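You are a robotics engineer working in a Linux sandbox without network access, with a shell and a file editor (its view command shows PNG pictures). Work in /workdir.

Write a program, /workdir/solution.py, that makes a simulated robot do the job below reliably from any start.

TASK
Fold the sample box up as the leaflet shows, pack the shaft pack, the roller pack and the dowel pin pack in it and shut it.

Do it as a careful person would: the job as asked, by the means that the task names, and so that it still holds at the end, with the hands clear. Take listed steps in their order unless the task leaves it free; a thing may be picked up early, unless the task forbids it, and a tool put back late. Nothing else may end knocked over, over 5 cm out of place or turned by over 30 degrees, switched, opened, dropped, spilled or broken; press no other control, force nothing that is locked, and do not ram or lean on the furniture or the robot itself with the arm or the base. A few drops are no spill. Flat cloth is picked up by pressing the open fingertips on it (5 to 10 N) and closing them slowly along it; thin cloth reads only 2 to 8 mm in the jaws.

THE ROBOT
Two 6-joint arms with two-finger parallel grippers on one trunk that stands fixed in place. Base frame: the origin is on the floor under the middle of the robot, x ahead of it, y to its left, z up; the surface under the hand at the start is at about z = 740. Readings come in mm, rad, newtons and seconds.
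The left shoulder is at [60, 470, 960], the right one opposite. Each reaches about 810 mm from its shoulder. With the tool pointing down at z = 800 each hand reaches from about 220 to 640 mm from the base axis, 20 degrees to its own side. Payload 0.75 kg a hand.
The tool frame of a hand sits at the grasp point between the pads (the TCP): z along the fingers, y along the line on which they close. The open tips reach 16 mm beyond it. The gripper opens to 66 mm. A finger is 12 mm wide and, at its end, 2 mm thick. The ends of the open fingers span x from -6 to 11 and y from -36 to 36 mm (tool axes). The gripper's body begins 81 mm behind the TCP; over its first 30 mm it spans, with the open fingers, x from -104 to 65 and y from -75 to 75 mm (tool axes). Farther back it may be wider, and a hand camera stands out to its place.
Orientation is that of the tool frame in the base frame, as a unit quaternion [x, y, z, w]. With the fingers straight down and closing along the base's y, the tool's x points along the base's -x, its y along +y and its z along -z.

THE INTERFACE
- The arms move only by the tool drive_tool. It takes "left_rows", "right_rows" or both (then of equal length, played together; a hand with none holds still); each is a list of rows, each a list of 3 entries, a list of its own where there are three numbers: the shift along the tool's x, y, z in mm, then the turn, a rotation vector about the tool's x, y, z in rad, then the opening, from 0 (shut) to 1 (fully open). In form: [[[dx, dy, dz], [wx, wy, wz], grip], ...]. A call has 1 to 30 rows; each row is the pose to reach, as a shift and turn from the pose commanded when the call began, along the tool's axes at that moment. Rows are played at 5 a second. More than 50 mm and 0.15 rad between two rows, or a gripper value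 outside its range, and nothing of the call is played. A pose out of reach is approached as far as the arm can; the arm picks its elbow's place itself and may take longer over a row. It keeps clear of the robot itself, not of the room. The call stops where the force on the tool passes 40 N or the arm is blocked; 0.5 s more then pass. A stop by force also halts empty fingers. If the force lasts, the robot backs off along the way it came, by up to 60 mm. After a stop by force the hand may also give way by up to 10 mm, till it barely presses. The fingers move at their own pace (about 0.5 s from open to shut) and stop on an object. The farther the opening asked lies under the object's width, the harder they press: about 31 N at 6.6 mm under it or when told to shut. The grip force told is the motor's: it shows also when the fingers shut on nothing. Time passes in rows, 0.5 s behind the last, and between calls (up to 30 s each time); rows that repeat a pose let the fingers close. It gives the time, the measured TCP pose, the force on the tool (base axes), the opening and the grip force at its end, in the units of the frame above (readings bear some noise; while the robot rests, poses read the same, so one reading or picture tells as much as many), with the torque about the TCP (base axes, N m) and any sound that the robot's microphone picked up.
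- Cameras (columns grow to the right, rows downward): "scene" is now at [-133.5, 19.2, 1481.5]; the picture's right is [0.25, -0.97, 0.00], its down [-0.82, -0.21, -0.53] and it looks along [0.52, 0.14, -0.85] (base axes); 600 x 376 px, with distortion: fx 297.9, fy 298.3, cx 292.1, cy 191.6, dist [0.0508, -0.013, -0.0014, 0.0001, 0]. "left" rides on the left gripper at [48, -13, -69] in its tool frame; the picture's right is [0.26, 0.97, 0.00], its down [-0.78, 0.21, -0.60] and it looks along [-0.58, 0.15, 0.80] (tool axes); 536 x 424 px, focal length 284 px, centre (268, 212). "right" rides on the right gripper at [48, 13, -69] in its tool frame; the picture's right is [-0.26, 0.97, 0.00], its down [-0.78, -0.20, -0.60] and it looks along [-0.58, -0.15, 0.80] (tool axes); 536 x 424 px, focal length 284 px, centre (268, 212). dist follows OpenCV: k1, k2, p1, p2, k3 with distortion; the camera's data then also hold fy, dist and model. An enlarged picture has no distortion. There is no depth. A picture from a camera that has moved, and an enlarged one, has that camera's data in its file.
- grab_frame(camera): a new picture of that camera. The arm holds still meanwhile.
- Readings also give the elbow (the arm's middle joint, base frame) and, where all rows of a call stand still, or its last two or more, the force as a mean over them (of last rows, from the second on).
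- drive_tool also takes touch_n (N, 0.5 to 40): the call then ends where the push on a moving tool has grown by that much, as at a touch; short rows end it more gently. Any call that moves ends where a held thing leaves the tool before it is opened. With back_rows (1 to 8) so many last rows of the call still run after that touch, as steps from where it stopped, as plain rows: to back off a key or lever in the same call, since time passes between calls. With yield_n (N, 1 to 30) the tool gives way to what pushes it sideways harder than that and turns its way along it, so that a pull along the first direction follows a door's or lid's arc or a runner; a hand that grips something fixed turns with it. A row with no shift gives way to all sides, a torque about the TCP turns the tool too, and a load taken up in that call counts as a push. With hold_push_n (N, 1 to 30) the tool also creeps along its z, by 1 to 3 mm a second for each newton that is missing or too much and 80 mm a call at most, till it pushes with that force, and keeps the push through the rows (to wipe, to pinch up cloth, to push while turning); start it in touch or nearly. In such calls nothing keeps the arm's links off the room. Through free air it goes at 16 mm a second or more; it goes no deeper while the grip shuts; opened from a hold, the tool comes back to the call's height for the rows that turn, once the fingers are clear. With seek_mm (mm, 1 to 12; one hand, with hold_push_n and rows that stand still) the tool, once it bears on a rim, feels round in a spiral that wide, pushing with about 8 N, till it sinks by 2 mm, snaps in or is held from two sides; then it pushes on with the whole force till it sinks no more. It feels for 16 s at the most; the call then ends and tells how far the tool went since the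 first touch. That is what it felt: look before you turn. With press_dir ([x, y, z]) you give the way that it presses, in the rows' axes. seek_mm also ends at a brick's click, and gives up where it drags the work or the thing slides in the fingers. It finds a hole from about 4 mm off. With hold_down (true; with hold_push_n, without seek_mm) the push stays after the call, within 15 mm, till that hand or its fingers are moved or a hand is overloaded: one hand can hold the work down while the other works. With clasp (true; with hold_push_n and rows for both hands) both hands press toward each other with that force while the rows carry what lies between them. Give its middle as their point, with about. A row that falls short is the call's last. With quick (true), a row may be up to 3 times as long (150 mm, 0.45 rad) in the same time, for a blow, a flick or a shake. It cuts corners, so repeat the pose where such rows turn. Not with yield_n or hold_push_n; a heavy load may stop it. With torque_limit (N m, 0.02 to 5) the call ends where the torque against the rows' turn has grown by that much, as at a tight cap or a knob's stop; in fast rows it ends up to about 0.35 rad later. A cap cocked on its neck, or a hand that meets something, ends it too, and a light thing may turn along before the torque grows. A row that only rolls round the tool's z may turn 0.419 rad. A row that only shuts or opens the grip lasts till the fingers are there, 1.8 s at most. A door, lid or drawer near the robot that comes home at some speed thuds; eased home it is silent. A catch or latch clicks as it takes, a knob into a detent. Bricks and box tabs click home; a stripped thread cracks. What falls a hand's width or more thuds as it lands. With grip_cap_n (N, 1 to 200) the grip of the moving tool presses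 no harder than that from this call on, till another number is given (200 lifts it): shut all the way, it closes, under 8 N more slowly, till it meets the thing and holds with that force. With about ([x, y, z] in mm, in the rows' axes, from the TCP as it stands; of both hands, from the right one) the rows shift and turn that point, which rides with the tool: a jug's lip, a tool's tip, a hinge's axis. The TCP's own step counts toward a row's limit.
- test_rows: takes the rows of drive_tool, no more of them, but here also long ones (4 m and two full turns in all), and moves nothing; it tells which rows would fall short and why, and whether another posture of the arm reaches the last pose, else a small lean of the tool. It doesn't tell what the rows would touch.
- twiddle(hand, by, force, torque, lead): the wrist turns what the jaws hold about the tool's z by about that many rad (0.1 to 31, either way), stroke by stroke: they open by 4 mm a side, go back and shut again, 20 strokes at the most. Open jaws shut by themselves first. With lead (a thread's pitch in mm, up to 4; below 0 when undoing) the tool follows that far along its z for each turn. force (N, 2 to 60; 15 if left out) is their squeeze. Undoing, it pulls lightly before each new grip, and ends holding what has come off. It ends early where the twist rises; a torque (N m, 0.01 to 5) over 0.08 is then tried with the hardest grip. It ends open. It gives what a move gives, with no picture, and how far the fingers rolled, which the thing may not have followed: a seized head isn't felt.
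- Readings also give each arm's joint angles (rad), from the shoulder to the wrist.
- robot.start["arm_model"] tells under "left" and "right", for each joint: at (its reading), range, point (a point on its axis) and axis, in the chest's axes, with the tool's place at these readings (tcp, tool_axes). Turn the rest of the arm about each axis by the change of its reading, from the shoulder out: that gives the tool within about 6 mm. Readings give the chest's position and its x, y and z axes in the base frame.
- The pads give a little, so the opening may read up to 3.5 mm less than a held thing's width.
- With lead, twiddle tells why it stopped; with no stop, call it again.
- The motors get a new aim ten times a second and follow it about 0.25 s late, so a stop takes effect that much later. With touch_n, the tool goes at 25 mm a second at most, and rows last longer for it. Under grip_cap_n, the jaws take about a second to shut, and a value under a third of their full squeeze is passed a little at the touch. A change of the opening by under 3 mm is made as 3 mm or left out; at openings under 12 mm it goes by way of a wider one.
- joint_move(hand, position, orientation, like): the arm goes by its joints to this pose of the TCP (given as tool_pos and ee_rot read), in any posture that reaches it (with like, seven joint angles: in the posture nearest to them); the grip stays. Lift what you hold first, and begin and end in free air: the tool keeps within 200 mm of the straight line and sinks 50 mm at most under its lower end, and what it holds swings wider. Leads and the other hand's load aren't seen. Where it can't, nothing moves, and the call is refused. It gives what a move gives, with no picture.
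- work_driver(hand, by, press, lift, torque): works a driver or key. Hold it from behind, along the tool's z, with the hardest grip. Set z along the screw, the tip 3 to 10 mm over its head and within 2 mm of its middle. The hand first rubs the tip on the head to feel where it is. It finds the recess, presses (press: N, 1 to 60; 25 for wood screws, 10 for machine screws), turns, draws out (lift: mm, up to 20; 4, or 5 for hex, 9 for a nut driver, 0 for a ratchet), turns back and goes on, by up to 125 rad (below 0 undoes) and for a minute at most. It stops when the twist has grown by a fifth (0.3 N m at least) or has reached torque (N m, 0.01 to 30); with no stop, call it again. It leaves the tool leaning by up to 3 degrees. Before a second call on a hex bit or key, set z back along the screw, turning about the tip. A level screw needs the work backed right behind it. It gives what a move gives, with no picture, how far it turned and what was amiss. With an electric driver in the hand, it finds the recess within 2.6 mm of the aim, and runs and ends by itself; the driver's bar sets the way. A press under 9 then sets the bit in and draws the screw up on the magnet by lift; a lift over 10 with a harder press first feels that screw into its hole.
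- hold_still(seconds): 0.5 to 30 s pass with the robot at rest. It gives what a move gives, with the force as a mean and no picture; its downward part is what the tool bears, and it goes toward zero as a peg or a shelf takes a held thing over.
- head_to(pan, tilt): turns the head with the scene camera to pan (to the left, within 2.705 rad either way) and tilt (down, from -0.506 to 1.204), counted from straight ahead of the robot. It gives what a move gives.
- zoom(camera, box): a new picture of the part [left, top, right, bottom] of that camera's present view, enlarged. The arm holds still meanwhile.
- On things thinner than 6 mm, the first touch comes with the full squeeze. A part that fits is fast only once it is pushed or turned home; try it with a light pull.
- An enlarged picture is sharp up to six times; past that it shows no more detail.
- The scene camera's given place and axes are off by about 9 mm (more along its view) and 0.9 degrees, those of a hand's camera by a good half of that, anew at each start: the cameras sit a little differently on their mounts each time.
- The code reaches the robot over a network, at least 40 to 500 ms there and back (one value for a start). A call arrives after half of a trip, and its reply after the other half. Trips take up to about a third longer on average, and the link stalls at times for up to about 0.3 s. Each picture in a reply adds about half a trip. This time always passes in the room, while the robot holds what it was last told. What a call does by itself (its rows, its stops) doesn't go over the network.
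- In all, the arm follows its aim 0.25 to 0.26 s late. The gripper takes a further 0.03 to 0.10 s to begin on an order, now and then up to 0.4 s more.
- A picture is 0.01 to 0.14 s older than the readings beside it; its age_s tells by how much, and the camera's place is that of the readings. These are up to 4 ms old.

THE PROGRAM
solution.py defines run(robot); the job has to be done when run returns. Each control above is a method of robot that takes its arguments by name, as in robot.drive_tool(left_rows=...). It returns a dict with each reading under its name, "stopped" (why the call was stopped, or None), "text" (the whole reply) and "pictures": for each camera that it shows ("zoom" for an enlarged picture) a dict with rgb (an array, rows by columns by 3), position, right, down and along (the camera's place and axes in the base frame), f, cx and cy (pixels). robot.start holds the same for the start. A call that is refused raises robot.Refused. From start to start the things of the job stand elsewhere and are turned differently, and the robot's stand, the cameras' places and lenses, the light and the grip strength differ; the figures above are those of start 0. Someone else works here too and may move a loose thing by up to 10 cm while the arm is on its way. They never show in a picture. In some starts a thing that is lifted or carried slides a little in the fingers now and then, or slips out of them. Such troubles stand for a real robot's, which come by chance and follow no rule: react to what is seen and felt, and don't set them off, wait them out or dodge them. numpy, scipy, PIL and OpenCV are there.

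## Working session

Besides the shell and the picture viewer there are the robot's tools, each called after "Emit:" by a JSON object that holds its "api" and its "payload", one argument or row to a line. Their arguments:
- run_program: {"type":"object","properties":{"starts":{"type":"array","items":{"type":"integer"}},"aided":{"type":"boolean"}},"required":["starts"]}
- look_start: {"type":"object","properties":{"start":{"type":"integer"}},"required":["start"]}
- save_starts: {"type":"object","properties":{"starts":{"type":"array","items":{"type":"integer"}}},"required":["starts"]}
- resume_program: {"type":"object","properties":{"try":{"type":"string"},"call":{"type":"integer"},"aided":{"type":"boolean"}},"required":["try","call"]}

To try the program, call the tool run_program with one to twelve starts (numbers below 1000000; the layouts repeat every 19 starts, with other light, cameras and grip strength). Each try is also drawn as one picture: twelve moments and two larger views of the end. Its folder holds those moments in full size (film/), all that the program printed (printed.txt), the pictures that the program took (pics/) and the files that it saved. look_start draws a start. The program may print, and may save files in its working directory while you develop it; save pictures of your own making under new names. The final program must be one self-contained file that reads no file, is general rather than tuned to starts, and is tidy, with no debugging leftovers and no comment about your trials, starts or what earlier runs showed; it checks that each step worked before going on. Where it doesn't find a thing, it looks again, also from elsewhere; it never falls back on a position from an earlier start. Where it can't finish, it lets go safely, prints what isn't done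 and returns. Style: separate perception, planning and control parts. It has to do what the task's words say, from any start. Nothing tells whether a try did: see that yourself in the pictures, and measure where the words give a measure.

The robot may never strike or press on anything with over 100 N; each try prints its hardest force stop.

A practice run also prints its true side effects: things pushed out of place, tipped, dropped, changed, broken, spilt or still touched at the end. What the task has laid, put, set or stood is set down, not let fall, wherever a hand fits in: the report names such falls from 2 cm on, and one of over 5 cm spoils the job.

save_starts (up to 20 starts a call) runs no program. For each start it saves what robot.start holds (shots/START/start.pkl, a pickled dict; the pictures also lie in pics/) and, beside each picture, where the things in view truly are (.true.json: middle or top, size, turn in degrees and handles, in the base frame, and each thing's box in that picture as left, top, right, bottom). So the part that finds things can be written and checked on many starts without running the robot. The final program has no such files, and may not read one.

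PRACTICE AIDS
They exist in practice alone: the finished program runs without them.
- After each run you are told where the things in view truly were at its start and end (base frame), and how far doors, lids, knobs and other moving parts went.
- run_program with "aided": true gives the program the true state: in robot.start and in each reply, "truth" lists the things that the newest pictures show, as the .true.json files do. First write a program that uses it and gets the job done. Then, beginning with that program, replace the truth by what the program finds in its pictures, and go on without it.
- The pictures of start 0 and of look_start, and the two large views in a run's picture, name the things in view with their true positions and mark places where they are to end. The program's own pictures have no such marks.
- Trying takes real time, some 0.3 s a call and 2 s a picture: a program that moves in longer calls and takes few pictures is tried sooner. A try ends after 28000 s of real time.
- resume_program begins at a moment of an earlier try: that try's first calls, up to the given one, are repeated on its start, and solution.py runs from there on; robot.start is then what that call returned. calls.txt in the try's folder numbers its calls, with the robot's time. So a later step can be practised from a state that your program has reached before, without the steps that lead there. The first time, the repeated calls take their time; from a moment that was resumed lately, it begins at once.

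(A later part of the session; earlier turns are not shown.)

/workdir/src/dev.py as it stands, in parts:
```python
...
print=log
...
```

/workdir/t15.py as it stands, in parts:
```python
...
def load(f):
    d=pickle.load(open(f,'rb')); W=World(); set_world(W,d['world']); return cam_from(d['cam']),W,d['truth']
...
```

```bash
cd /workdir && sed -n '180,190p' runs/057_start22/calls.txt | cut -c1-400; ls runs/057_start22 | head -30; cat src/room.py
```

```text
180 254.6 s joint_move
181 254.7 s grab_frame
182 256.0 s joint_move
183 257.3 s drive_tool
184 258.4 s drive_tool
185 261.6 s drive_tool
186 262.6 s drive_tool
187 263.6 s drive_tool
188 264.7 s drive_tool
189 265.7 s drive_tool
190 269.6 s drive_tool
calls.txt
ck_fold_ears.pkl
ck_fold_front.pkl
ck_fold_lid.pkl
ck_look_round.pkl
ck_pack.pkl
ck_park_packs.pkl
ck_raise_back.pkl
ck_raise_sides.pkl
ck_shut.pkl
d
film
film.png
log.txt
pics
printed.txt
solution.py


def surface(corners, count):
    """Points all over a six-sided body, its corners in the order that cuboid gives."""
    t = np.linspace(0, 1, count)
    grid = np.array([(a, b, c) for a in t for b in t for c in t if {a, b, c} & {0, 1}])
    weights = np.prod(np.where(cuboid(0, 1, 0, 1, 0, 1) > 0, grid[:, None], 1 - grid[:, None]), axis=2)
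    return weights @ corners


def finger_points(opening):
    corners = np.vstack([finger_corners(side, opening)[:12] for side in (1, -1)]).reshape(2, 3, 4, 3)
    return np.vstack([(1 - t) * corners[:, k] + t * corners[:, k + 1] for k in (0, 1) for t in np.linspace(0, 1, 8)]).reshape(-1, 3)


BODY_POINTS = np.vstack([surface(body, 3) for body in HAND_BODY])
BODY_SKIN = np.vstack([surface(body, 8) for body in HAND_BODY])
OPEN_FINGERS = finger_points(OPEN)


def grasps(pack):
    """Ways to take a pack across its width, as tool poses in its own frame, the plainest first."""
    ways = itertools.product(range(-48, 49, 8), (0, 10, -10, 20, -20), (0, 12, -12, 24, -24))
    for lean, cross, skew in sorted(ways, key=lambda way: np.abs(way) @ (1, 2.5, 1.5)):
        yield tool_at(UP * (0.38 * pack.size[2] + abs(cross) / 4), rot(X_AXIS * math.radians(cross)) @ aim(skew, lean))


def footprint(pack, spare=0):
    """A pack's outline with room for the fingers, as OpenCV's turned rectangle."""
    return tuple(pack.pose[:2, 3]), (pack.size[0] + 6 + spare, pack.size[1] + 22 + spare), yaw_of(pack.pose)


class Room:
    """Chooses poses that the arms can take and that keep clear of the trunk, the table, the leaflet and the packs."""

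    def __init__(self, world):
        self.world, self.stages = world, stage_poses()

    def off_leaflet(self, points):
        """Distance of the nearest point from the leaflet, which leans back from its foot."""
        if self.world.leaflet is None:
            return np.inf
        a, b = self.world.leaflet
        along = unit(b - a)
        spots = points[:, :2] - (a + b) / 2
        ahead = spots @ (along[::-1] * [1, -1]) + 0.6 * (points[:, 2] - TABLE)
        return float(np.maximum(ahead, np.abs(spots @ along) - np.linalg.norm(b - a) / 2 - 15).min())

    def slack(self, hand, T, loaded=False):
        """About how many mm a pose lies inside all limits; negative beyond one."""
        reach = (572 if loaded else 590) - stretch_of(hand, T)
        q = joints_for(hand, T)
        if q is None:
            return min(reach, -30.0)
        q = q - self.world.joint_error(hand, q)
        joints = 200 * min((q - LIMITS[:, 0]).min(), (LIMITS[:, 1] - q).min()) - (14 if loaded else 6)
        body, as_read = apply(T, BODY_POINTS), apply(forward(hand, q)[0], BODY_POINTS)
        trunk = min(body[:, 0].min() - 150, np.maximum(as_read[:, 0] - (192 if loaded else 182), as_read[:, 2] - 880).min())
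        wrist = 200 * min(2.6 - abs(q[5]), q[4] - 0.25)
        leaflet = self.off_leaflet(np.vstack([body, apply(T, [(0, y, TIP) for y in (-38, 38)])])) - 8
        return min(reach, joints, wrist, trunk, leaflet)

    def first(self, hand, poses, enough=5.0):
        """The first of these poses that the hand can take with ease, else the best of them."""
        return max(poses, key=lambda T: min(self.slack(hand, T), enough))

    def view(self, hand, target, R, height):
        """A pose from which the hand's camera sees the target; the tool leans and rises as far as it has to."""
        axis = np.cross(unit((target - SHOULDER[hand]) * (1, 1, 0)), UP)
        leans = [rot(axis * math.radians(a)) for a in (0, 10, -10, 20, -20, 30, -30, 40)]
        return self.first(hand, [view_pose(hand, target, lean @ R, height + more) for lean in leans for more in (0, 40)])

    def survey_view(self, hand, swing, tilt, roll, stretch):
        """A view of the blank with the wrist about this far out. The swing counts from the arm's own direction."""
        poses = []
        for u, v in itertools.product((-40, 40), (-110, -30, 50, 130)):
            target = self.world.at(u, v)
            R = aim(bearing(target - SHOULDER[hand]) - SIDE[hand] * swing, tilt, -SIDE[hand] * roll)
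            poses.append(self.view(hand, target, R, 205))
        return self.first(hand, sorted(poses, key=lambda T: abs(stretch_of(hand, T) - stretch)), 50)

    def pack_view(self, pack, lengthwise):
        """A view of a pack between the right hand's fingers, along its length or straight out from the shoulder."""
        middle = pack.pose[:3, 3]
        radial = bearing(middle - SHOULDER["right"])
        return self.view("right", middle, aim(radial + lengthwise * ((yaw_of(pack.pose) - radial + 90) % 180 - 90), -14), 220)

    def lookouts(self, hand):
        """Poses from which the hand's camera sees its own half of the table."""
        targets = [np.array([x, -SIDE[hand] * y, TABLE]) for y in (300, 80) for x in (250, 480)]
        return [self.view(hand, target, aim(bearing(target - SHOULDER[hand]), -14), 270) for target in targets]

    def way_round(self, hand, start, end):
        """Poses from one to the other at an even height, on which the wrist turns the way that its joints allow."""
        first, last = joints_for(hand, start), joints_for(hand, end)
        if first is None or last is None:
            raise Stopped(f"the {hand} hand can't reach that far")
        return [pose(forward(hand, first + (last - first) * t)[0][:3, :3], blend(start, end, t)[:3, 3]) for t in np.linspace(0, 1, 7)[1:]]

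    def lane(self):
        """The packs wait to the right of this y."""
        return max(-260.0, self.world.table_end + 58)

    def ease(self, box, stages):
        """The least slack in these stages of the work with the box at this pose."""
        card = np.vstack([apply(box @ frame, PANELS[name].corners) for name, frame in fold(self.world.angles()).items()])
        poses = [(hand, box @ T, loaded) for stage in stages for hand, T, loaded in self.stages[stage]]
        fingers = np.vstack([apply(T, OPEN_FINGERS) for _, T, _ in poses])
        packs = [1.5 * pack.distance(fingers).min() - 6 for pack in self.world.packs.values() if pack.pose[1, 3] < self.lane() + 8]
        return min(card[:, 1].min() - self.lane() - 10, self.off_leaflet(card) - 8, *packs, *(self.slack(*p) for p in poses))

    def stand(self, stages):
        """Where the box should lie for the first of these stages and as many of the next as can be had there; also gives those."""
        best, served = None, stages[:1]
        for count in range(1, len(stages) + 1):
            def cost(p):
                box = on_table(*p)
                mm, angle = gap(box, self.world.box())
                return 0.01 * (mm + 150 * angle) - min(self.ease(box, stages[:count]), 16)

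            start = np.array([380.0, 0.0, 0.0]) if best is None else best
            simplex = np.vstack([start, start + np.diag([25.0, 40.0, 6.0])])
            found = minimize(cost, start, method="Nelder-Mead", options=dict(initial_simplex=simplex, xatol=1.0, fatol=0.2)).x
            if best is not None and self.ease(on_table(*found), stages[:count]) < 8:
                break
            best, served = found, stages[:count]
        return on_table(*best), served

    def drag_grips(self, start, goal):
        """Where the hands press on the blank (box frame) to drag it; the right one is left out where it can't follow."""
        def best(hand, grips):
            top = (-np.inf, None)
            for G in grips:
                merit = min(self.slack(hand, start @ G), self.slack(hand, goal @ G), 5)
                if merit > top[0]:
                    points = apply(G, np.vstack([OPEN_FINGERS, BODY_SKIN]))
                    top = max(top, (min(merit, card_distance(points[points[:, 2] > 20], self.world.angles()) - 10), G), key=lambda t: t[0])
            return top

        flat = self.world.angle("front") < 5 and self.world.angle("inner") < 20
        front, rear, tilts = (-140, 190, (22, 32, 42)) if flat else (30, 262, (10, 20))
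        slack, right = best("right", [pressing((u, front, CARD), aim(azimuth, tilt)) for tilt in tilts for azimuth in (90, 65, 40) for u in (0, 35, -35)])
        _, left = best("left", [pressing((u, rear if slack >= 0 else 60, CARD), aim(-90, tilt)) for tilt in (0, 15, 30) for u in (0, 25, -25, 50, -50)])
        return dict(left=left, right=right) if slack >= 0 else dict(left=left)

    def clearance(self, T, opening, name):
        """How far the hand stays from the table, the card and the packs other than the named one."""
        W, points = self.world, apply(T, np.vstack([finger_points(opening), BODY_SKIN]))
        packs = [pack.distance(points).min() - 3 for other, pack in W.packs.items() if other != name]
        return min([points[:, 2].min() - TABLE, card_distance(apply(inv(W.box()), points), W.angles())] + packs)

    def draw_in(self, name, take):
        """The least slide toward the shoulder after which a pack can be lifted; None where something is in the way."""
        W, pack = self.world, self.world.packs[name]
        if can_lift("right", take):
            return np.zeros(3)
        inward = bearing(SHOULDER["right"] - take[:3, 3])
        held = np.vstack([surface(pack.corners(), 8), apply(take, finger_points(pack.size[1]))])
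        for slide in (mm * heading(inward + off) for mm in range(15, 166, 15) for off in (0, 25, -25, 50, -50)):
            if can_lift("right", shift(slide) @ take) and take[1, 3] + slide[1] > W.table_end + 22:
                swept = np.vstack([held + t * slide for t in (0.25, 0.5, 0.75, 1)])
                gaps = [other.distance(swept).min() for other in W.packs.values() if other is not pack]
                if min(card_distance(apply(inv(W.box()), swept), W.angles()), *gaps) > 3:
                    return slide
        return None

    def transfer(self, name, goal, lifted):
        """How to move a pack: the tool poses for taking it, for lifting it and for setting it down, and the opening to come down with; or None."""
        def handiest(poses):
            return self.first("right", sorted(poses, key=lambda T: T[:3, 0] @ (T[:3, 3] - SHOULDER["right"])), 12)

        pack, best = self.world.packs[name], (-np.inf, None)
        for G in grasps(pack):
            take = handiest(pack.pose @ G @ turn(UP, flip) for flip in (0, 180))
            put = handiest(goal @ turn(UP, flip) @ inv(pack.pose) @ take for flip in (0, 180))
            slack = min(self.slack("right", take) - 6, self.slack("right", put))
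            if slack < max(best[0], -5):
                continue
            slack = min(slack, self.clearance(put, pack.size[1] + 8, name))
            slide = self.draw_in(name, take) if lifted else np.zeros(3)
            if slide is None:
                slack, slide = min(slack, -4), np.zeros(3)
            for opening in np.minimum(pack.size[1] + np.array([42, 24, 14]), OPEN):
                way = (take, shift(slide) @ take, put, opening)
                best = max(best, (min(slack, self.clearance(take, opening, name) - 2), way), key=lambda b: b[0])
                if best[0] >= 0:
                    return way
        return best[1] if best[0] > -5 else None

    def shove(self, name):
        """For a pack that can't be taken where it lies: a hand, and the ends of a stroke that pushes it toward the right arm's best place."""
        pack = self.world.packs[name]
        middle = pack.pose[:3, 3]
        way = unit((np.array([400.0, -230.0, 0.0]) - middle) * (1, 1, 0))
        for hand, tilt in itertools.product(HANDS[::-1], (0, 15, -15, 30, -30, 42, -42, 52, 60)):
            R = aim(bearing(middle - SHOULDER[hand]) if tilt >= 0 else 0, tilt)
            starts = (pressing(middle - mm * way + 7 * UP, R) for mm in range(15, 300, 4))
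            start = next(T for T in starts if pack.distance(apply(T, finger_points(0))).min() > 7)
            end = shift(70 * way) @ start
            if min(self.slack(hand, start), self.slack(hand, end), self.clearance(start, 0, name)) >= 0:
                return hand, start, end
        raise Stopped(f"the {name} can't be reached")

    def waits_well(self, pack):
        """Whether a pack lies in the lane, where upright fingers can take it."""
        upright = [pack.pose @ tool_at(10 * UP, aim(azimuth, 0)) for azimuth in (0, 180)]
        return pack.corners()[:, 1].max() < self.lane() + 8 and max(self.slack("right", T, True) for T in upright) >= 0

    def spots(self, pack):
        """Places in the lane for a pack, the nearest first."""
        spots = []
        for yaw, (depth, breadth) in ((0, pack.size[:2]), (90, pack.size[1::-1])):
            for y in np.arange(self.lane() - breadth / 2 - 2, self.world.table_end + max(24, 0.4 * breadth), -25)[:4]:
                spots += [Pack(on_table(x, y, yaw), pack.size) for x in np.arange(max(240 + depth / 2, 280), 548, 12)]
        return sorted(filter(self.waits_well, spots), key=lambda spot: gap(spot.pose, pack.pose)[0])

    def next_to_park(self):
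        """The pack to move into the lane next and its place there, such that the others will find room too; None when all wait well."""
        packs = self.world.packs
        near_first = sorted(packs, key=lambda name: np.linalg.norm(packs[name].pose[:3, 3] - SHOULDER["right"]))
        astray = [name for name in near_first if not self.waits_well(packs[name])]
        if not astray:
            return None
        spots = {name: self.spots(pack) for name, pack in packs.items()}

        def arrange(lying, names):
            if not names:
                return []
            for spot in spots[names[0]]:
                if not any(cv2.rotatedRectangleIntersection(footprint(spot, 16), footprint(p))[0] for n, p in lying.items() if n != names[0]):
                    rest = arrange({**lying, names[0]: spot}, names[1:])
                    if rest is not None:
                        return [(names[0], spot.pose)] + rest
            return None

        for names in (astray, *itertools.permutations(near_first)):
            moves = arrange(packs, names)
            if moves:
                return moves[0]
        raise Stopped("there is no room to put the packs aside")
```

```bash
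cd /workdir && X=zzz W=220 ./mv_ 57 22 "push_over sideL 160" "fold_ear earBL" 30; echo; X=zzz W=220 ./mv_ 57 23 "push_over sideL 160" "fold_ear earBL" 30; echo;  X=zzz W=220 ./mv_ 57 20 "push_over sideL 160" "#256" 50
```

```text
> push_over sideL 160.8695652173913 #173 t=241
 .175 1723 l tip=[-119.3 48.7 33.9] d=[0.5 -0.6 2.6] f=[2.7 -1.5 -4.7] w=65.9
 .176 1724 l tip=[-120.5 48.3 7.6] d=[-0.7 -1. 1.2] f=[0.9 -0.3 -2.2] w=65.9
 .177 1725 l tip=[-28.2 49.7 25.5] d=[-2.9 0.4 7.3] f=[8.5 -4.3 -17.8] w=65.9
 .178 1726 l tip=[-23.7 49.5 17.7] d=[1.5 0.2 -0.5] f=[8.7 -4.8 -22.2] w=65.9
 .179 1730 l tip=[-70.2 49.9 113.6] d=[-1.8 0.6 -0.4] f=[1.2 -1. -1.7] w=65.9
 #181 t=255 2092 left s=0.84 n=105 z=11 [408.8 169.3 -11.2] err=[0.8 -5.7 -0.2] sideR=89/91 earBR=-39 earFR=-39 sideL=79/82 earBL=-35 earFL=-34
> push_over sideL 174 #181 t=255
 .183 1723 l tip=[-79.2 48.5 70.1] d=[0.7 -0.8 2.] f=[0.6 -0. -2.7] w=65.9
 .184 1724 l tip=[-80. 48.6 45.2] d=[-0.1 -0.7 2.1] f=[1.1 -0. -1.7] w=65.9
 .185 1725 l tip=[-27.2 50.4 16.9] d=[-4.3 1.1 7.8] f=[8.8 -4.5 -16.9] w=65.9
 EXTRA 186 ['stopped in row 2 (left hand): the force on the tool passed its limit at 46 N (the readings are from after the stop); the commanded pose is now the measured one']
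 .187 1726 l tip=[-22. 48.6 17.3] d=[0.9 -0.6 8.2] f=[4.5 -2.5 -15.9] w=65.9
 .187 1726 l tip=[-22. 48.6 17.3] d=[0.9 -0.6 8.2] f=[4.5 -2.5 -15.9] w=65.9
 .188 1726 l tip=[-18.8 47.1 17.4] d=[4. -2.1 8.3] f=[5.7 -3.2 -27.9] w=65.9
 .189 1728 l tip=[-18.8 47.2 17.4] d=[4. -2.1 8.3] f=[1.2 -0.6 -17.8] w=65.9
 .190 1730 l tip=[-69.8 49.2 112.3] d=[-1.4 -0.1 -1.7] f=[-2.7 1.8 6.4] w=65.9
 #192 t=271 2092 left s=0.84 n=97 z=33 [417.6 165.3 -11.9] err=[-1.4 -4.7 -0.9] sideR=89/91 earBR=-39 earFR=-39 sideL=95 earBL=-25~10/-40 earFL=-42
== checkpoint raise_sides call 192 t=270.7
> fold_ear earBL #192 t=271

> push_over sideL 160.8695652173913 #180 t=290
 .182 1723 l tip=[-119.7 47.8 31.2] d=[0.3 -1.5 -0.1] f=[-3. 3.9 6.3] w=66.1
 .183 1723 l tip=[-120.2 50.1 29.9] d=[-0.2 0.8 -1.5] f=[-4. 4.7 6.6] w=66.1
 .184 1724 l tip=[-120.8 50.4 6.4] d=[-0.8 1.1 0.] f=[-0.6 0.6 0.6] w=66.1
 .185 1725 l tip=[-29.2 49.2 24.3] d=[-3.9 -0.1 6.1] f=[5.9 -5. -15.4] w=66.1
 .186 1726 l tip=[-25.6 49. 17.8] d=[-0.3 -0.3 -0.4] f=[8.9 -7.7 -20.8] w=66.1
 .187 1730 l tip=[-69.2 50.7 112.9] d=[-0.8 1.4 -1.1] f=[-1.6 1.6 5.1] w=66.1
 #189 t=306 2092 left s=0.80 n=99 z=9 [404.9 168.6 1.6] err=[-7.1 -0.4 0.6] sideR=88/91 earBR=-38 earFR=-37 sideL=80/83 earBL=-35 earFL=-34
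> push_over sideL 174 #189 t=306
 .191 1723 l tip=[-78.4 49.4 70.6] d=[0.6 0.1 2.3] f=[0.2 -0.6 -2.7] w=66.1
 .192 1724 l tip=[-79.6 49.5 45.9] d=[-0.5 0.2 2.6] f=[3. -3.7 -8.1] w=66.1
 .193 1725 l tip=[-24.8 49.9 17.8] d=[-2. 0.6 8.7] f=[8.4 -7.7 -21.7] w=66.1
 EXTRA 194 ['stopped in row 2 (left hand): the force on the tool passed its limit at 46 N (the readings are from after the stop); the commanded pose is now the measured one']
 .195 1726 l tip=[-20.9 47.1 18.4] d=[1.9 -2.2 9.3] f=[4.8 -4.2 -18.3] w=66.1
 .195 1726 l tip=[-20.9 47.1 18.4] d=[1.9 -2.2 9.3] f=[4.8 -4.2 -18.3] w=66.1
 .196 1726 l tip=[-20. 46.6 18.] d=[2.8 -2.7 8.9] f=[6.9 -6.2 -31.6] w=66.1
 .197 1728 l tip=[-20.1 46.6 18.1] d=[2.8 -2.7 9.] f=[2.2 -2.2 -19.7] w=66.1
 .198 1730 l tip=[-68.8 49.3 115.9] d=[-0.4 0. 1.8] f=[-0. -0.2 -1.3] w=66.1
 #200 t=323 2092 left s=0.80 n=94 z=12 [409.3 166.1 1.6] err=[-8.7 0.1 0.6] sideR=88/91 earBR=-38 earFR=-37 sideL=95 earBL=-25~10/-40 earFL=-41
== checkpoint raise_sides call 200 t=323.3
> fold_ear earBL #200 t=323

> push_over sideL 160.8695652173913 #237 t=337
 .239 1723 l tip=[-116.6 48.7 39.2] d=[-0. -0.6 1.] f=[-0.8 1.5 0.9] w=65.6
 .240 1724 l tip=[-116.9 49.7 14.5] d=[-0.3 0.4 1.3] f=[-0.5 0.9 -0.] w=65.6
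 .241 1725 l tip=[-31.9 49. 25.6] d=[-6.7 -0.3 7.4] f=[8. -10.1 -15.6] w=65.9
 EXTRA 242 ['stopped in row 2 (left hand): the force on the tool passed its limit at 40 N (the readings are from after the stop); the commanded pose is now the measured one']
 .243 1726 l tip=[-25.7 46.5 23.] d=[-0.5 -2.8 4.7] f=[1.3 -0.9 -6.] w=65.9
 .243 1726 l tip=[-25.7 46.5 23.] d=[-0.5 -2.8 4.7] f=[1.3 -0.9 -6.] w=65.9
 .244 1726 l tip=[-25.5 46.5 22.6] d=[-0.3 -2.8 4.4] f=[2.2 -1.8 -10.9] w=65.6
 .245 1730 l tip=[-69.3 49.9 114.3] d=[-0.8 0.6 0.2] f=[-1.2 2.1 1.7] w=65.6
 #247 t=353 2092 left s=0.75 n=79 z=37 [418.4 6.7 -0.1] err=[-7.6 -5.3 -0.1] sideR=87/90 earBR=-37 earFR=-39 sideL=81/84 earBL=-21 earFL=-19/-22
> push_over sideL 174 #247 t=353
 .249 1723 l tip=[-78.6 49.9 68.5] d=[-0.3 0.6 0.1] f=[-0.7 1.1 1.4] w=65.6
 .250 1724 l tip=[-79.3 50.6 43.2] d=[-1. 1.3 -0.2] f=[-0.1 -0.2 0.] w=65.6
 .251 1725 l tip=[-25.8 49.6 7.9] d=[-2.9 0.3 -1.3] f=[1.6 -1.5 -2.4] w=65.6
 .252 1726 l tip=[-22. 48.9 8.1] d=[0.8 -0.4 -1.] f=[-1.5 2.9 3.9] w=65.6
 .253 1728 l tip=[-23.3 50.5 5.3] d=[-0.4 1.2 -3.8] f=[-3.2 4.3 3.6] w=65.9
 .254 1730 l tip=[-69. 50.8 113.1] d=[-0.6 1.5 -0.9] f=[0.8 -1.3 0.7] w=65.6
 #256 t=367 2092 left NOFIT [418.4 6.7 -0.1] err=[-49.6 -3.3 -0.1] sideR=87/89 earBR=-37 earFR=-39 sideL=101~5/84 earBL=-25~10/-19 earFL=-25~10/-22
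```

```bash
cd /workdir && cat sm; cat t15.py | head -30; python3 - <<'E'
import pickle,numpy as np
np.set_printoptions(suppress=True,precision=1)
for s in (20,21,22,23):
    st=pickle.load(open(f'runs/057_start{s}/ck_raise_sides.pkl','rb'))
    a=st['arms']['right']; print(s,st['held'],a['read'][:3,3],a['command'][:3,3],a['step']['pose'][:3,3],a['force'])
E
X=zzz W=220 ./mv_ 57 22 "push_over sideR" "lift_edge sideL" 30;  X=zzz W=220 ./mv_ 57 21 "push_over sideR" "checkpoint" 50
```

```text
#!/bin/bash
# sm RUN: summary of mishaps per start
for d in /workdir/runs/$(printf %03d $1)_start*; do echo "## ${d##*_}: $(grep '^> ' $d/log.txt | awk '{k=$2; if($2=="lift_edge"||$2=="push_over"||$2=="fold_ear")k=substr($2,1,1)"."$3; n[k]++} END{for(k in n) if(n[k]>1&&k!="hold") printf "%s:%d ",k,n[k]}')"
grep "NOFIT\|RESHAPED\|NOT THERE\|Trying again\|EXTRA\|Error\|Stopped\|-> False\|^END" $d/log.txt | grep -v "^    raise" | sed -E 's/ (side|ear[BF])[LR]=[-0-9~\/]+//g; s/ +/ /g; s/\(the readings.*//; s/; the commanded.*//; s/hand out of reach, approached as far as the arm can/OOR/; s/the force on the tool passed its limit/force/' | cut -c1-${W:-140} | tail -${2:-10}; grep "^== " $d/log.txt | tail -1; done
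from geo import *
import pickle,sys,glob
exec(open('src/dev.py').read().split('def world_state')[1].split('def wrap')[0].join(['def world_state','']))
def load(f):
    d=pickle.load(open(f,'rb')); W=World(); set_world(W,d['world']); return cam_from(d['cam']),W,d['truth']
if __name__=='__main__':
  ims=[]
  for f,name in (('runs/045_start3/d/0071.pkl','roller pack'),('runs/045_start4/d/0056.pkl','dowel pin pack'),('runs/045_start4/d/0084.pkl','roller pack')):
    cam,W,t=load(f); T=W.camera(cam); p=find_pack(cam,T,name,W.floor)
    im=cam.rgb.copy(); im[pack_colour(name,cam.balanced())&(cam.blocked==0)]=(255,0,255)
    if p:
        cv2.polylines(im,[cv2.convexHull(np.round(cam.project(p.corners(),T)).astype(np.int32))],True,(0,255,0)); print(p.pose[:2,3]-t[name]['centre'][:2],p.match,p.seen)
    ims.append(cv2.resize(im[150:310,220:400],None,fx=2,fy=2,interpolation=cv2.INTER_NEAREST))
  cv2.imwrite('m.png',np.hstack(ims)[:,:,::-1])
20 base front [416.5 -64.1 762.2] [403.4 -73.4 740. ] [408.7 -62.6 759.1] [-0.3  0.7  1.4]
21 base front [394.8 -65.6 758.3] [384.9 -76.1 733.4] [406.4 -63.7 759.1] [-0.6 -2.6 28.7]
22 base front [400.9 105.6 767. ] [386.2  91.1 728.9] [394.2 101.3 759.1] [0.7 1.2 1.1]
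23 base front [413.1  99.3 763.3] [398.7  85.5 726.1] [406.2  99.4 759.1] [ 0.3 -0.2  1.4]
> push_over sideR 160.8695652173913 #130 t=176
 .132 1723 l tip=[117.5 48.5 31.3] d=[-2.4 -0.8 -0.1] f=[-1.5 0.7 3.5] w=65.9
 .133 1723 l tip=[114.7 49.6 26.2] d=[-5.2 0.3 -5.2] f=[-2.1 1. 4.1] w=65.9
 .134 1723 l tip=[119.7 49.5 25.4] d=[-0.2 0.2 -5.9] f=[-2.1 1. 4.] w=65.9
 .135 1724 l tip=[120.6 49.1 8.8] d=[0.7 -0.2 2.4] f=[0.4 -0.1 -1.9] w=65.9
 .136 1725 l tip=[35.3 49.8 28.4] d=[10. 0.5 10.2] f=[-3.2 0.3 -8.2] w=65.9
 .137 1726 l tip=[32.8 49.9 25.6] d=[7.6 0.6 7.4] f=[-6.3 0.9 -12.6] w=65.9
 .138 1726 l tip=[30.8 49.9 23.5] d=[5.5 0.6 5.3] f=[-8.3 1.2 -15.3] w=65.9
 .139 1730 l tip=[65.8 51. 113.6] d=[-2.6 1.7 -0.4] f=[2.2 -1. 0.] w=65.9
 #141 t=193 2092 left s=0.82 n=110 z=10 [407.4 169.7 -10.8] err=[1.4 -6.3 -0.8] sideR=78/81 earBR=-20 earFR=-21
> push_over sideR 174 #141 t=193
 .143 1723 l tip=[78.2 48.4 68.1] d=[-2.6 -0.9 0.2] f=[-1.4 0.9 3.2] w=65.9
 .144 1723 l tip=[76.8 53.7 63.4] d=[-4. 4.4 -4.5] f=[-2. 0.4 3.3] w=65.9
 .145 1723 l tip=[79.9 47.8 64.4] d=[-0.8 -1.4 -3.5] f=[0.1 -0.1 1.2] w=65.9
 .146 1723 l tip=[80.6 48.1 63.9] d=[-0.1 -1.2 -4.] f=[1.3 -0.4 -0.2] w=65.9
 .147 1724 l tip=[80.6 49.9 43.6] d=[-0.1 0.6 0.8] f=[1.1 -0.4 -0.3] w=65.9
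 .148 1725 l tip=[32.5 48.7 23.1] d=[9.7 -0.6 14.] f=[-0.1 -0.5 -12.9] w=65.9
 .149 1726 l tip=[29. 48.9 17.5] d=[6.1 -0.4 8.4] f=[-1.5 -0.4 -19.2] w=65.9
 .150 1726 l tip=[28.8 48.8 16.4] d=[5.9 -0.5 7.3] f=[-3.5 0.2 -24.2] w=65.9
 .151 1728 l tip=[28.9 48.8 16.4] d=[6. -0.5 7.3] f=[-1.5 0.4 -11.2] w=65.9
 .152 1730 l tip=[66. 50.4 112.9] d=[-2.4 1.1 -1.1] f=[1.5 -0.5 0.5] w=65.9
 #154 t=211 2092 left s=0.85 n=115 z=11 [406.9 169.3 -10.8] err=[0.9 -6.7 -0.8] sideR=89/92 earBR=-39 earFR=-39
 .155 1613 r tip=[3.6 -57.9 107.4] d=[1.5 1.4 2.4] f=[1.6 4.6 -2.] w=1.2
 .157 1615 r tip=[-26.5 -245.7 104.] d=[-0.2 -1.7 -0.6] f=[0.8 2. -0.9] w=65.9
> lift_edge sideL 11 #157 t=216
> push_over sideR 160.8695652173913 #129 t=198
 .131 1723 l tip=[120.3 48. 31.2] d=[0.4 -1.3 -0.2] f=[-1. 1.3 2.3] w=65.9
 .132 1724 l tip=[118.3 48.3 6.7] d=[-1.6 -1. 0.3] f=[1. -0.6 -1.2] w=65.9
 .133 1725 l tip=[36.6 48. 25.1] d=[11.3 -1.3 6.9] f=[-4.1 1.2 -5.3] w=65.9
 .134 1726 l tip=[34.4 48.5 23.4] d=[9.2 -0.8 5.2] f=[-8. 2.9 -8.1] w=65.9
 .135 1726 l tip=[30.8 49.8 21.6] d=[5.6 0.5 3.4] f=[-8.6 2.3 -11.7] w=65.9
 .136 1730 l tip=[69.6 50.8 112.5] d=[1.2 1.5 -1.6] f=[-1.4 0.6 2.1] w=65.9
 #138 t=214 2092 left s=0.75 n=94 z=19 [312.8 178. 11.3] err=[6.8 2. -0.7] sideR=77/80 earBR=-11 earFR=-22~2/-10
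> push_over sideR 174 #138 t=214
 .140 1723 l tip=[80.3 50.8 69.4] d=[-1. 1.5 1.6] f=[0.7 -0.9 -2.8] w=65.9
 .141 1723 l tip=[79.4 51.7 67.] d=[-1.8 2.4 -0.7] f=[-1. 0.4 0.9] w=65.9
 .142 1723 l tip=[78.1 52.1 65.] d=[-3.1 2.8 -2.8] f=[-1.3 0.7 1.6] w=65.9
 .143 1723 l tip=[80.5 50.1 65.2] d=[-0.8 0.8 -2.6] f=[-0.8 0.3 0.7] w=65.9
 .144 1724 l tip=[81.4 50.5 44.2] d=[0.1 1.2 1.4] f=[1.4 -1.4 -1.4] w=65.9
 .145 1725 l tip=[36.1 46.6 20.5] d=[13.2 -2.7 11.4] f=[-1.2 -1.8 -18.] w=65.9
 .146 1726 l tip=[34.2 47. 18.4] d=[11.3 -2.3 9.3] f=[-1.7 -3.4 -31.] w=65.9
 .147 1726 l tip=[32. 46.6 14.1] d=[9.1 -2.7 4.9] f=[-6.1 -0.5 -32.8] w=65.9
 .148 1728 l tip=[31.9 46.8 14.2] d=[9. -2.5 5.] f=[-3.8 2.3 -7.7] w=65.9
 .149 1730 l tip=[67. 51.3 112.8] d=[-1.4 2. -1.2] f=[0.1 -0.1 2.1] w=65.9
 #151 t=234 2092 left s=0.80 n=108 z=11 [312.4 177.1 11.5] err=[6.4 1.1 -0.5] sideR=88/91 earBR=-38 earFR=-39
 stand [404.9 5.4 -0.5] ['sideL', 'back ears', 'front ears', 'front'] 10
 .152 1613 r tip=[-0.1 -61.8 102.6] d=[-1.8 0.2 -2.4] f=[-5.1 -7.5 5.] w=2.7
 .154 1615 r tip=[-26.9 -245.2 104.2] d=[-0.6 -1.3 -0.4] f=[-0. -0. 0.7] w=65.6
> drag [404.9 5.4 740. 179.5 0.] #154 t=242
 .157 1677 l tip=[24.2 192.7 19.5] d=[-0.8 2.7 1.5] f=[-2.3 -0.2 2.7] w=65.9
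 .157 1677 r tip=[-0.3 -141.4 19.2] d=[-0.3 -1.4 -1.1] f=[-0.6 -0.6 1.6] w=65.6
 .158 1677 l tip=[22. 193.5 1.8] d=[-3. 3.5 -1.2] f=[-1.1 -0.1 3.2] w=65.9
 .158 1677 r tip=[0.5 -140.5 8.9] d=[0.5 -0.5 3.6] f=[0.4 0.5 -6.7] w=65.6
 .159 1683 l tip=[36.2 178.7 1.8] d=[-0.7 6.2 -1.2] f=[1.4 -2.9 -3.6] w=65.9
 .159 1683 r tip=[3.3 -153.2 9.5] d=[-1.9 3.7 4.3] f=[2.2 0. -11.1] w=65.6
 .160 1685 l tip=[36.9 174.5 1.9] d=[0.1 1.9 -1.1] f=[0.5 -2.7 -1.7] w=65.9
 .161 1685 r tip=[3.8 -156.3 9.8] d=[-1.3 0.6 4.6] f=[2.4 -0.2 -11.3] w=65.6
 .162 1687 l tip=[35. 173.6 105.9] d=[-0.7 1.8 0.9] f=[1.1 -1.1 -0.8] w=65.9
 .162 1687 r tip=[2.4 -156.3 105.6] d=[-1.5 0.1 -1.6] f=[-1.1 -1. 1.1] w=65.6
 #164 t=259 2057 scene s=0.92 n=304 z=1 [374.6 62.9 4.3] err=[6.6 0.9 0.3] sideR=88/91 earBR=-38 earFR=-39
 #165 t=259 2058 right s=0.81 n=123 z=1 [374.5 62.7 4.3] err=[6.5 0.7 0.3] sideR=88/91 earBR=-38 earFR=-39
> drag [404.9 5.4 740. 179.5 0.] #165 t=259
 .168 1677 l tip=[-2.5 191. 19.8] d=[-2.5 1. 1.8] f=[0.9 -0.9 -2.2] w=65.9
 .168 1677 r tip=[-1.6 -141.6 24.1] d=[-1.6 -1.6 3.9] f=[2.9 3.1 -3.9] w=65.6
 .169 1677 l tip=[-3.2 191.8 2.1] d=[-3.2 1.8 -0.9] f=[0.2 0. -1.9] w=65.9
 .169 1677 r tip=[-1.6 -141.6 9.5] d=[-1.6 -1.6 4.3] f=[2.8 3.1 -11.] w=65.6
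 .170 1683 l tip=[6.1 187.6 1.9] d=[-0.2 5.2 -1.1] f=[1.1 -2.1 -3.8] w=65.9
 .170 1683 r tip=[1. -143.2 9.7] d=[-1.6 4.5 4.4] f=[2.7 -0.1 -10.5] w=65.6
 .171 1685 l tip=[7.3 185.7 1.7] d=[1. 3.4 -1.3] f=[1.3 -3.2 -4.1] w=65.9
 .172 1685 l tip=[6.3 181.6 2.2] d=[0. -0.7 -0.8] f=[0.8 -2.7 -4.] w=65.9
 .173 1685 r tip=[1.7 -146.5 9.8] d=[-0.9 1.2 4.5] f=[2.5 -0. -10.6] w=65.6
 .174 1687 l tip=[2.7 181.3 105.2] d=[-2.4 1.6 0.2] f=[-1. 0.8 3.] w=65.9
 .174 1687 r tip=[-0.8 -148. 105.6] d=[-2.5 -1.4 -1.6] f=[0.6 0.5 1.7] w=65.6
 #176 t=276 2057 scene s=0.94 n=336 z=1 [405.8 7.7 -0.3] err=[5.8 0.7 -0.3] sideR=88 earBR=-38 earFR=-40
 #177 t=276 2058 right s=0.84 n=133 z=3 [406.1 7.3 -0.3] err=[6.1 0.3 -0.3] sideR=88 earBR=-38 earFR=-40
```

```bash
cd /workdir && X=zzz W=200 ./mv_ 57 20 "checkpoint fold_ears" "Trying" 70 | grep -v "^ \.3[3-6]"; grep "^  #32[0-9]" runs/057_start20/log.txt | cut -c1-200
```

```text
== checkpoint fold_ears call 329 t=494.4
> lift_edge inner 11 #329 t=494
 #340 t=514 2077 right s=0.85 n=111 z=1 [411.7 2.7 -0.6] err=[-4.3 -1.3 -0.6] inner=7/12 sideR=86 earBR=81~3/84 earFR=81~5 sideL=83 earBL=81~5/84 earFL=86~5
> lift_edge inner 12 #340 t=514
 #348 t=530 2077 right s=0.85 n=109 z=1 [411.8 3. -0.6] err=[-4.2 -1. -0.6] inner=15/20 sideR=86 earBR=81~3/84 earFR=81~5 sideL=82 earBL=81~5/84 earFL=86~5
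> curl_front #348 t=530
 #361 t=548 2135 scene s=0.92 n=239 z=3 [412.5 0.9 -0.3] err=[-3.5 -3.1 -0.3] front=20 top=6~5/1 inner=16~4/21 sideR=85 earBR=81~3/84 earFR=79/83 sideL=82 earBL=81~5/84 earFL=86~5
 #362 t=548 2136 right s=0.83 n=95 z=1 [412.4 1.1 -0.4] err=[-3.6 -2.9 -0.4] front=20 top=5~5/1 inner=16~4/21 sideR=86 earBR=81~3/84 earFR=79/83 sideL=82 earBL=81~5/84 earFL=88~5/84
> fold_knee #362 t=548
 .370 1615 r tip=[-27.9 -224.7 103.9] d=[-1.6 -0.7 -0.7] f=[-1.5 -1.3 3.4] w=65.6
 #371 t=565 2135 scene s=0.91 n=189 z=1 [412.9 0.8 -0.3] err=[-3.1 -3.2 -0.3] front=6/9 top=6~8/9 inner=80~12/84 sideR=85 earBR=81~3/84 earFR=78/83 sideL=82 earBL=81~5/84 earFL=88~5/84
 #372 t=565 2136 right s=0.92 n=91 z=6 [412.5 1.1 -0.3] err=[-3.5 -2.9 -0.3] front=7 top=17~6/9 inner=84~12 sideR=85 earBR=80~3/84 earFR=78/83 sideL=82 earBL=81~5/84 earFL=88~5/84
> roll_front #372 t=565
 .374 1781 r tip=[28. -180.2 48.2] d=[-2. -1.2 -0.9] f=[-2.3 -1.6 2.3] w=65.6
 .375 1782 r tip=[29.4 -131.5 25.2] d=[-0.6 -2.5 1.1] f=[3.4 3.1 -1.8] w=65.6
 .376 1783 r tip=[30.4 -129.1 23.5] d=[0.4 -0.1 -0.5] f=[1.7 1.9 -0.8] w=65.6
 .377 1784 r tip=[34.2 -73.1 27.5] d=[4.2 2.2 7.8] f=[-1.2 -1. -5.1] w=17.3
 .378 1785 r tip=[34.2 -76.8 24.9] d=[4.2 3.2 11.4] f=[-0.3 -0.2 -6.5] w=8.9
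> seat_front 2 #378 t=579
 .379 1798 r tip=[34.2 -77.1 24.9] d=[4.2 2.9 11.4] f=[-0.3 -0.2 -6.5] w=9.2
 .380 1613 l tip=[-1.3 51.1 102.4] d=[0. 0.9 -2.6] f=[0.2 -0.5 0.4] w=1.6
 .382 1615 l tip=[-27. 165.3 104.] d=[-0.7 1.4 -0.6] f=[0.4 -0.4 0.6] w=65.9
 .384 1803 l tip=[-74.3 13.7 74.3] d=[-2.3 2.9 0.2] f=[1. -1.5 1.] w=0.0
 .385 1806 l tip=[-73.6 -76.5 72.6] d=[-1.6 2.4 2.5] f=[1.8 -3.5 -1.4] w=0.0
 .386 1807 l tip=[-72.1 -79.5 70.9] d=[-0.1 -0.5 0.8] f=[1.8 -3.4 -1.2] w=0.0
 .387 1808 l tip=[-73.4 -79.7 61.5] d=[-1.4 -0.7 4.5] f=[1.6 -2.5 -15.2] w=0.0
 .388 1811 l tip=[-73.4 -79.6 61.1] d=[-1.4 -0.6 4.1] f=[0.9 -1.1 -27.7] w=0.0
 .388 1811 r tip=[34.5 -77.6 24.8] d=[4.5 2.4 11.3] f=[-0.4 -0.1 -6.5] w=8.6
 .389 1811 l tip=[-73.6 -78.5 60.1] d=[-1.6 0.4 3.1] f=[1. -1.3 -27.] w=0.0
 .389 1811 r tip=[34.2 -77.2 25.] d=[4.2 2.8 11.5] f=[-0.2 -0.2 -6.5] w=13.2
 EXTRA 390 ['stopped in row 4 (left hand): the force on the tool passed its limit at 40 N (the readings are from after the stop); the commanded pose is now the measured one']
 .390 1811 l tip=[-72.6 -78.9 61.] d=[0. 0. 0.] f=[3.2 -5.7 -30.8] w=0.0
 .390 1811 r tip=[34.4 -77.5 25.] d=[0. 0. 0.] f=[-2.3 -2.1 10.3] w=11.1
 .390 1811 l tip=[-72.6 -78.9 61.] d=[0. 0. 0.] f=[3.2 -5.7 -30.8] w=0.0
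 .390 1811 r tip=[34.4 -77.5 25.] d=[0. 0. 0.] f=[-2.3 -2.1 10.3] w=11.1
Trying again, since the left wrist would have to swing round.
  #329 t=494 fold_ears:2115 right s=0.91 n=125 z=1 [411.7   0.6  -0.5] err=[-4.3 -3.4 -0.5] sideR=86 earBR=81~3/84 earFR=81~5 sideL=83 earBL=81~5/84 earFL=84~5
```

```bash
cd /workdir && X=zzz W=200 ./mv_ 57 21 "#255" "zzz" 400 | awk '/fold_knee/{f=1} f||!/^ \./' | sed 's/(the readings.*//' | head -60
```

```text
 #255 t=431 2115 right s=0.89 n=119 z=4 [411.5 9. -0.9] err=[6.5 1. 0.1] sideR=85 earBR=81~3/86 earFR=90~5/86 sideL=83 earBL=84~5/87 earFL=84~5
== checkpoint fold_ears call 255 t=431.0
> lift_edge inner 11 #255 t=431
 EXTRA 259 ['stopped in row 3 (right hand): the force on the tool passed its limit at 40 N 
 #264 t=450 2077 right s=0.79 n=102 z=19 [406. 18.5 -1.2] err=[6. -1.5 -0.2] sideR=85 earBR=77~3/86 earFR=91~5/86 sideL=83 earBL=84~5/87 earFL=84~5
> lift_edge inner 12 #264 t=450
 EXTRA 270 ['stopped in row 12 (right hand): the force on the tool passed its limit at 42 N 
 EXTRA 271 ['stopped in row 6 (right hand): the force on the tool passed its limit at 40 N 
Trying again, since stopped in row 6 (right hand): the force on the tool passed its limit at 40 N 
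> withdraw #271 t=466
 #284 t=486 808 scene s=0.93 n=306 z=3 [407. 27. 0.] err=[6. 0. 0.] front=-2 top=8~5 inner=7~5 sideR=85 earBR=80 earFR=91~5 sideL=83 earBL=84~5 earFL=84~5
 #285 shaft pack scene [356.3 -275.7 740. 0.2] m=0.94 seen=1.00 h=24.0 err=[5.3 0.3 0.2] z=752.0
 #285 roller pack scene [543.7 -279.5 740. 179.1] m=0.94 seen=1.00 h=28.0 err=[2.7 0.5 -0.9] z=754.0
 #285 dowel pin pack scene [534.4 -360. 740. 174.8] m=0.94 seen=1.00 h=20.0 err=[2.4 1. -1.2] z=750.0
 stand [404. 1.3 0.6] ['front'] 14
> drag [404. 1.3 740. -179.4 0.] #285 t=486
 #296 t=505 2057 scene s=0.93 n=284 z=4 [406.8 2.7 0.1] err=[5.8 -0.3 0.1] front=-2 top=7~4/-1 inner=6~4/11 sideR=85 earBR=80/86 earFR=91~5 sideL=83 earBL=84~5/87 earFL=84~5
 #297 t=505 2058 right s=0.81 n=113 z=7 [406.9 2.1 0.1] err=[5.9 -0.9 0.1] front=-2 top=7~4/-1 inner=5~4/11 sideR=85 earBR=79/86 earFR=91~5 sideL=82 earBL=84~5/87 earFL=85~5
> hold base back #297 t=505
 #302 t=513 2067 right s=0.81 n=104 z=1 [407.8 1.6 0.1] err=[5.8 -1.4 0.1] front=-2 top=7~4/-1 inner=4~4/11 sideR=85 earBR=79/86 earFR=91~5/86 sideL=82 earBL=84~5/87 earFL=85~5
> lift_edge inner 11 #302 t=513
 EXTRA 307 ['stopped in row 3 (right hand): the force on the tool passed its limit at 40 N 
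 #312 t=534 2077 right s=0.60 n=77 z=23 [401.9 13.8 -0.2] err=[5.9 -2.2 -0.2] front=-2 inner=10~9/20 sideR=85 earBR=79/85 earFR=92~5/86 sideL=82 earBL=84~5/87 earFL=85~5
> lift_edge inner 12 #312 t=534
 EXTRA 317 ['stopped in row 12 (right hand): the force on the tool passed its limit at 40 N 
 EXTRA 318 ['stopped in row 6 (right hand): the force on the tool passed its limit at 40 N 
Trying again, since stopped in row 6 (right hand): the force on the tool passed its limit at 40 N 
> withdraw #318 t=548
 #331 t=568 808 scene s=0.93 n=308 z=3 [402.7 20. 0.4] err=[5.7 -1. 0.4] top=8~5 inner=19~5 sideR=85 earBR=79 earFR=92~5 sideL=82 earBL=84~5 earFL=85~5
 #332 shaft pack scene [356.4 -276.1 740. 0.] m=0.94 seen=1.00 h=24.0 err=[5.4 -0.1 0.] z=752.0
 #332 roller pack scene [543. -280.1 740. 178.5] m=0.95 seen=1.00 h=28.0 err=[2. -0.1 -1.5] z=754.0
 #332 dowel pin pack scene [534.2 -360.6 740. 174.7] m=0.95 seen=1.00 h=20.0 err=[2.2 0.4 -1.3] z=750.0
> hold base back #332 t=568
 #337 t=579 2067 right s=0.79 n=98 z=2 [403.5 18.9 0.4] err=[6.5 -1.1 -0.6] top=8~5/1 inner=19~5/27 sideR=85 earBR=79/85 earFR=92~5/86 sideL=82 earBL=84~5/87 earFL=85~5
> curl_front #337 t=579
 EXTRA 344 ['stopped in row 2 (right hand): the force on the tool passed its limit at 43 N 
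 EXTRA 347 ['stopped in row 3 (right hand): the force on the tool passed its limit at 43 N 
 #352 t=604 2135 scene s=0.93 n=234 z=10 [405.4 23.5 0.8] err=[5.4 -1.5 -0.2] front=10 top=6~5/1 inner=22~4/28 sideR=85 earBR=79/85 earFR=92~5/86 sideL=82 earBL=84~5/86 earFL=85~5
 #353 t=604 2136 right s=0.77 n=81 z=1 [405.4 23.6 0.8] err=[5.4 -1.4 -0.2] front=10 top=6~5/1 inner=22~4/28 sideR=85 earBR=79/85 earFR=92~5/86 sideL=82 earBL=84~5/86 earFL=85~5
 stand [403.7 0.6 1.] ['front'] 14
> drag [403.7 0.6 740. -179. 0.] #356 t=611
 #366 t=626 2057 scene s=0.93 n=285 z=1 [404.3 1.3 0.4] err=[5.3 -0.7 -0.6] front=10 top=7~4/1 inner=21~4/28 sideR=85 earBR=79 earFR=92~5/86 sideL=82 earBL=84~5/86 earFL=85~5
 #367 t=626 2058 right s=0.80 n=102 z=2 [404.3 1.3 0.4] err=[5.3 -0.7 -0.6] front=10 top=7~4/1 inner=21~4/28 sideR=85 earBR=79 earFR=93~5/86 sideL=82 earBL=84~5/86 earFL=85~5
> hold base back #367 t=626
 #372 t=633 2067 right s=0.77 n=81 z=1 [405. 0.7 0.3] err=[6. -1.3 0.3] front=10 top=7~4/1 inner=21~4/28 sideR=85 earBR=79/85 earFR=93~5/86 sideL=82 earBL=84~5/86 earFL=85~5
> curl_front #372 t=633
 #386 t=654 2135 scene s=0.92 n=233 z=1 [404.7 1. 0.5] err=[5.7 -1. -0.5] front=17 top=6~5/1 inner=23~4/28 sideR=85 earBR=79/85 earFR=93~5/86 sideL=82 earBL=84~5/86 earFL=85~5
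 #387 t=654 2136 right s=0.74 n=63 z=0 [404.8 1. 0.5] err=[5.8 -1. -0.5] front=17 top=6~5/1 inner=23~4/28 sideR=85 earBR=79/85 earFR=93~5/86 sideL=82 earBL=84~5/86 earFL=85~5
> fold_knee #387 t=654
 .389 1770 r tip=[-0.1 -217.3 31.2] d=[-0.1 0.1 0.1] f=[-0. 0.1 -1.1] w=3.8
 .390 1771 r tip=[5.1 -118.7 10.5] d=[5.1 -10.9 3.2] f=[2.8 5.8 -6.4] w=2.7
 .391 1772 r tip=[5.4 -118.8 10.5] d=[5.4 -10.9 3.2] f=[2.8 5.4 -12.5] w=2.7
 .392 1773 r tip=[-0.7 -198.8 39.9] d=[-0.7 -2.1 0.3] f=[1. 1. -0.6] w=3.8
 .393 1613 r tip=[-1.1 -199.3 104.] d=[-1.1 -2.6 -1.] f=[-0.4 0.1 2.8] w=3.8
 .395 1615 r tip=[-26.9 -224.5 104.7] d=[-0.6 -0.6 0.1] f=[0.1 0. 0.7] w=65.9
 #396 t=674 2135 scene s=0.75 n=185 z=1 [405.1 1.2 0.5] err=[6.1 -0.8 -0.5] front=5/8 top=7~7/10 inner=83~7/86 sideR=85 earBR=79/85 earFR=93~5/86 sideL=82 earBL=84~5/86 earFL=85~5
 #397 t=674 2136 right s=0.94 n=83 z=7 [405. 1.6 0.5] err=[6. -0.4 -0.5] front=7 top=15~6/10 inner=73~6/86 sideR=85 earBR=79/85 earFR=93~5/86 sideL=82 earBL=84~5/86 earFL=85~5
> roll_front #397 t=674
 .399 1781 r tip=[31. -179.5 49.3] d=[1. -0.5 0.2] f=[-1.6 -1.3 3.6] w=65.9
 EXTRA 400 ['stopped in row 2 (right hand): the force on the tool passed its limit at 40 N 
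```

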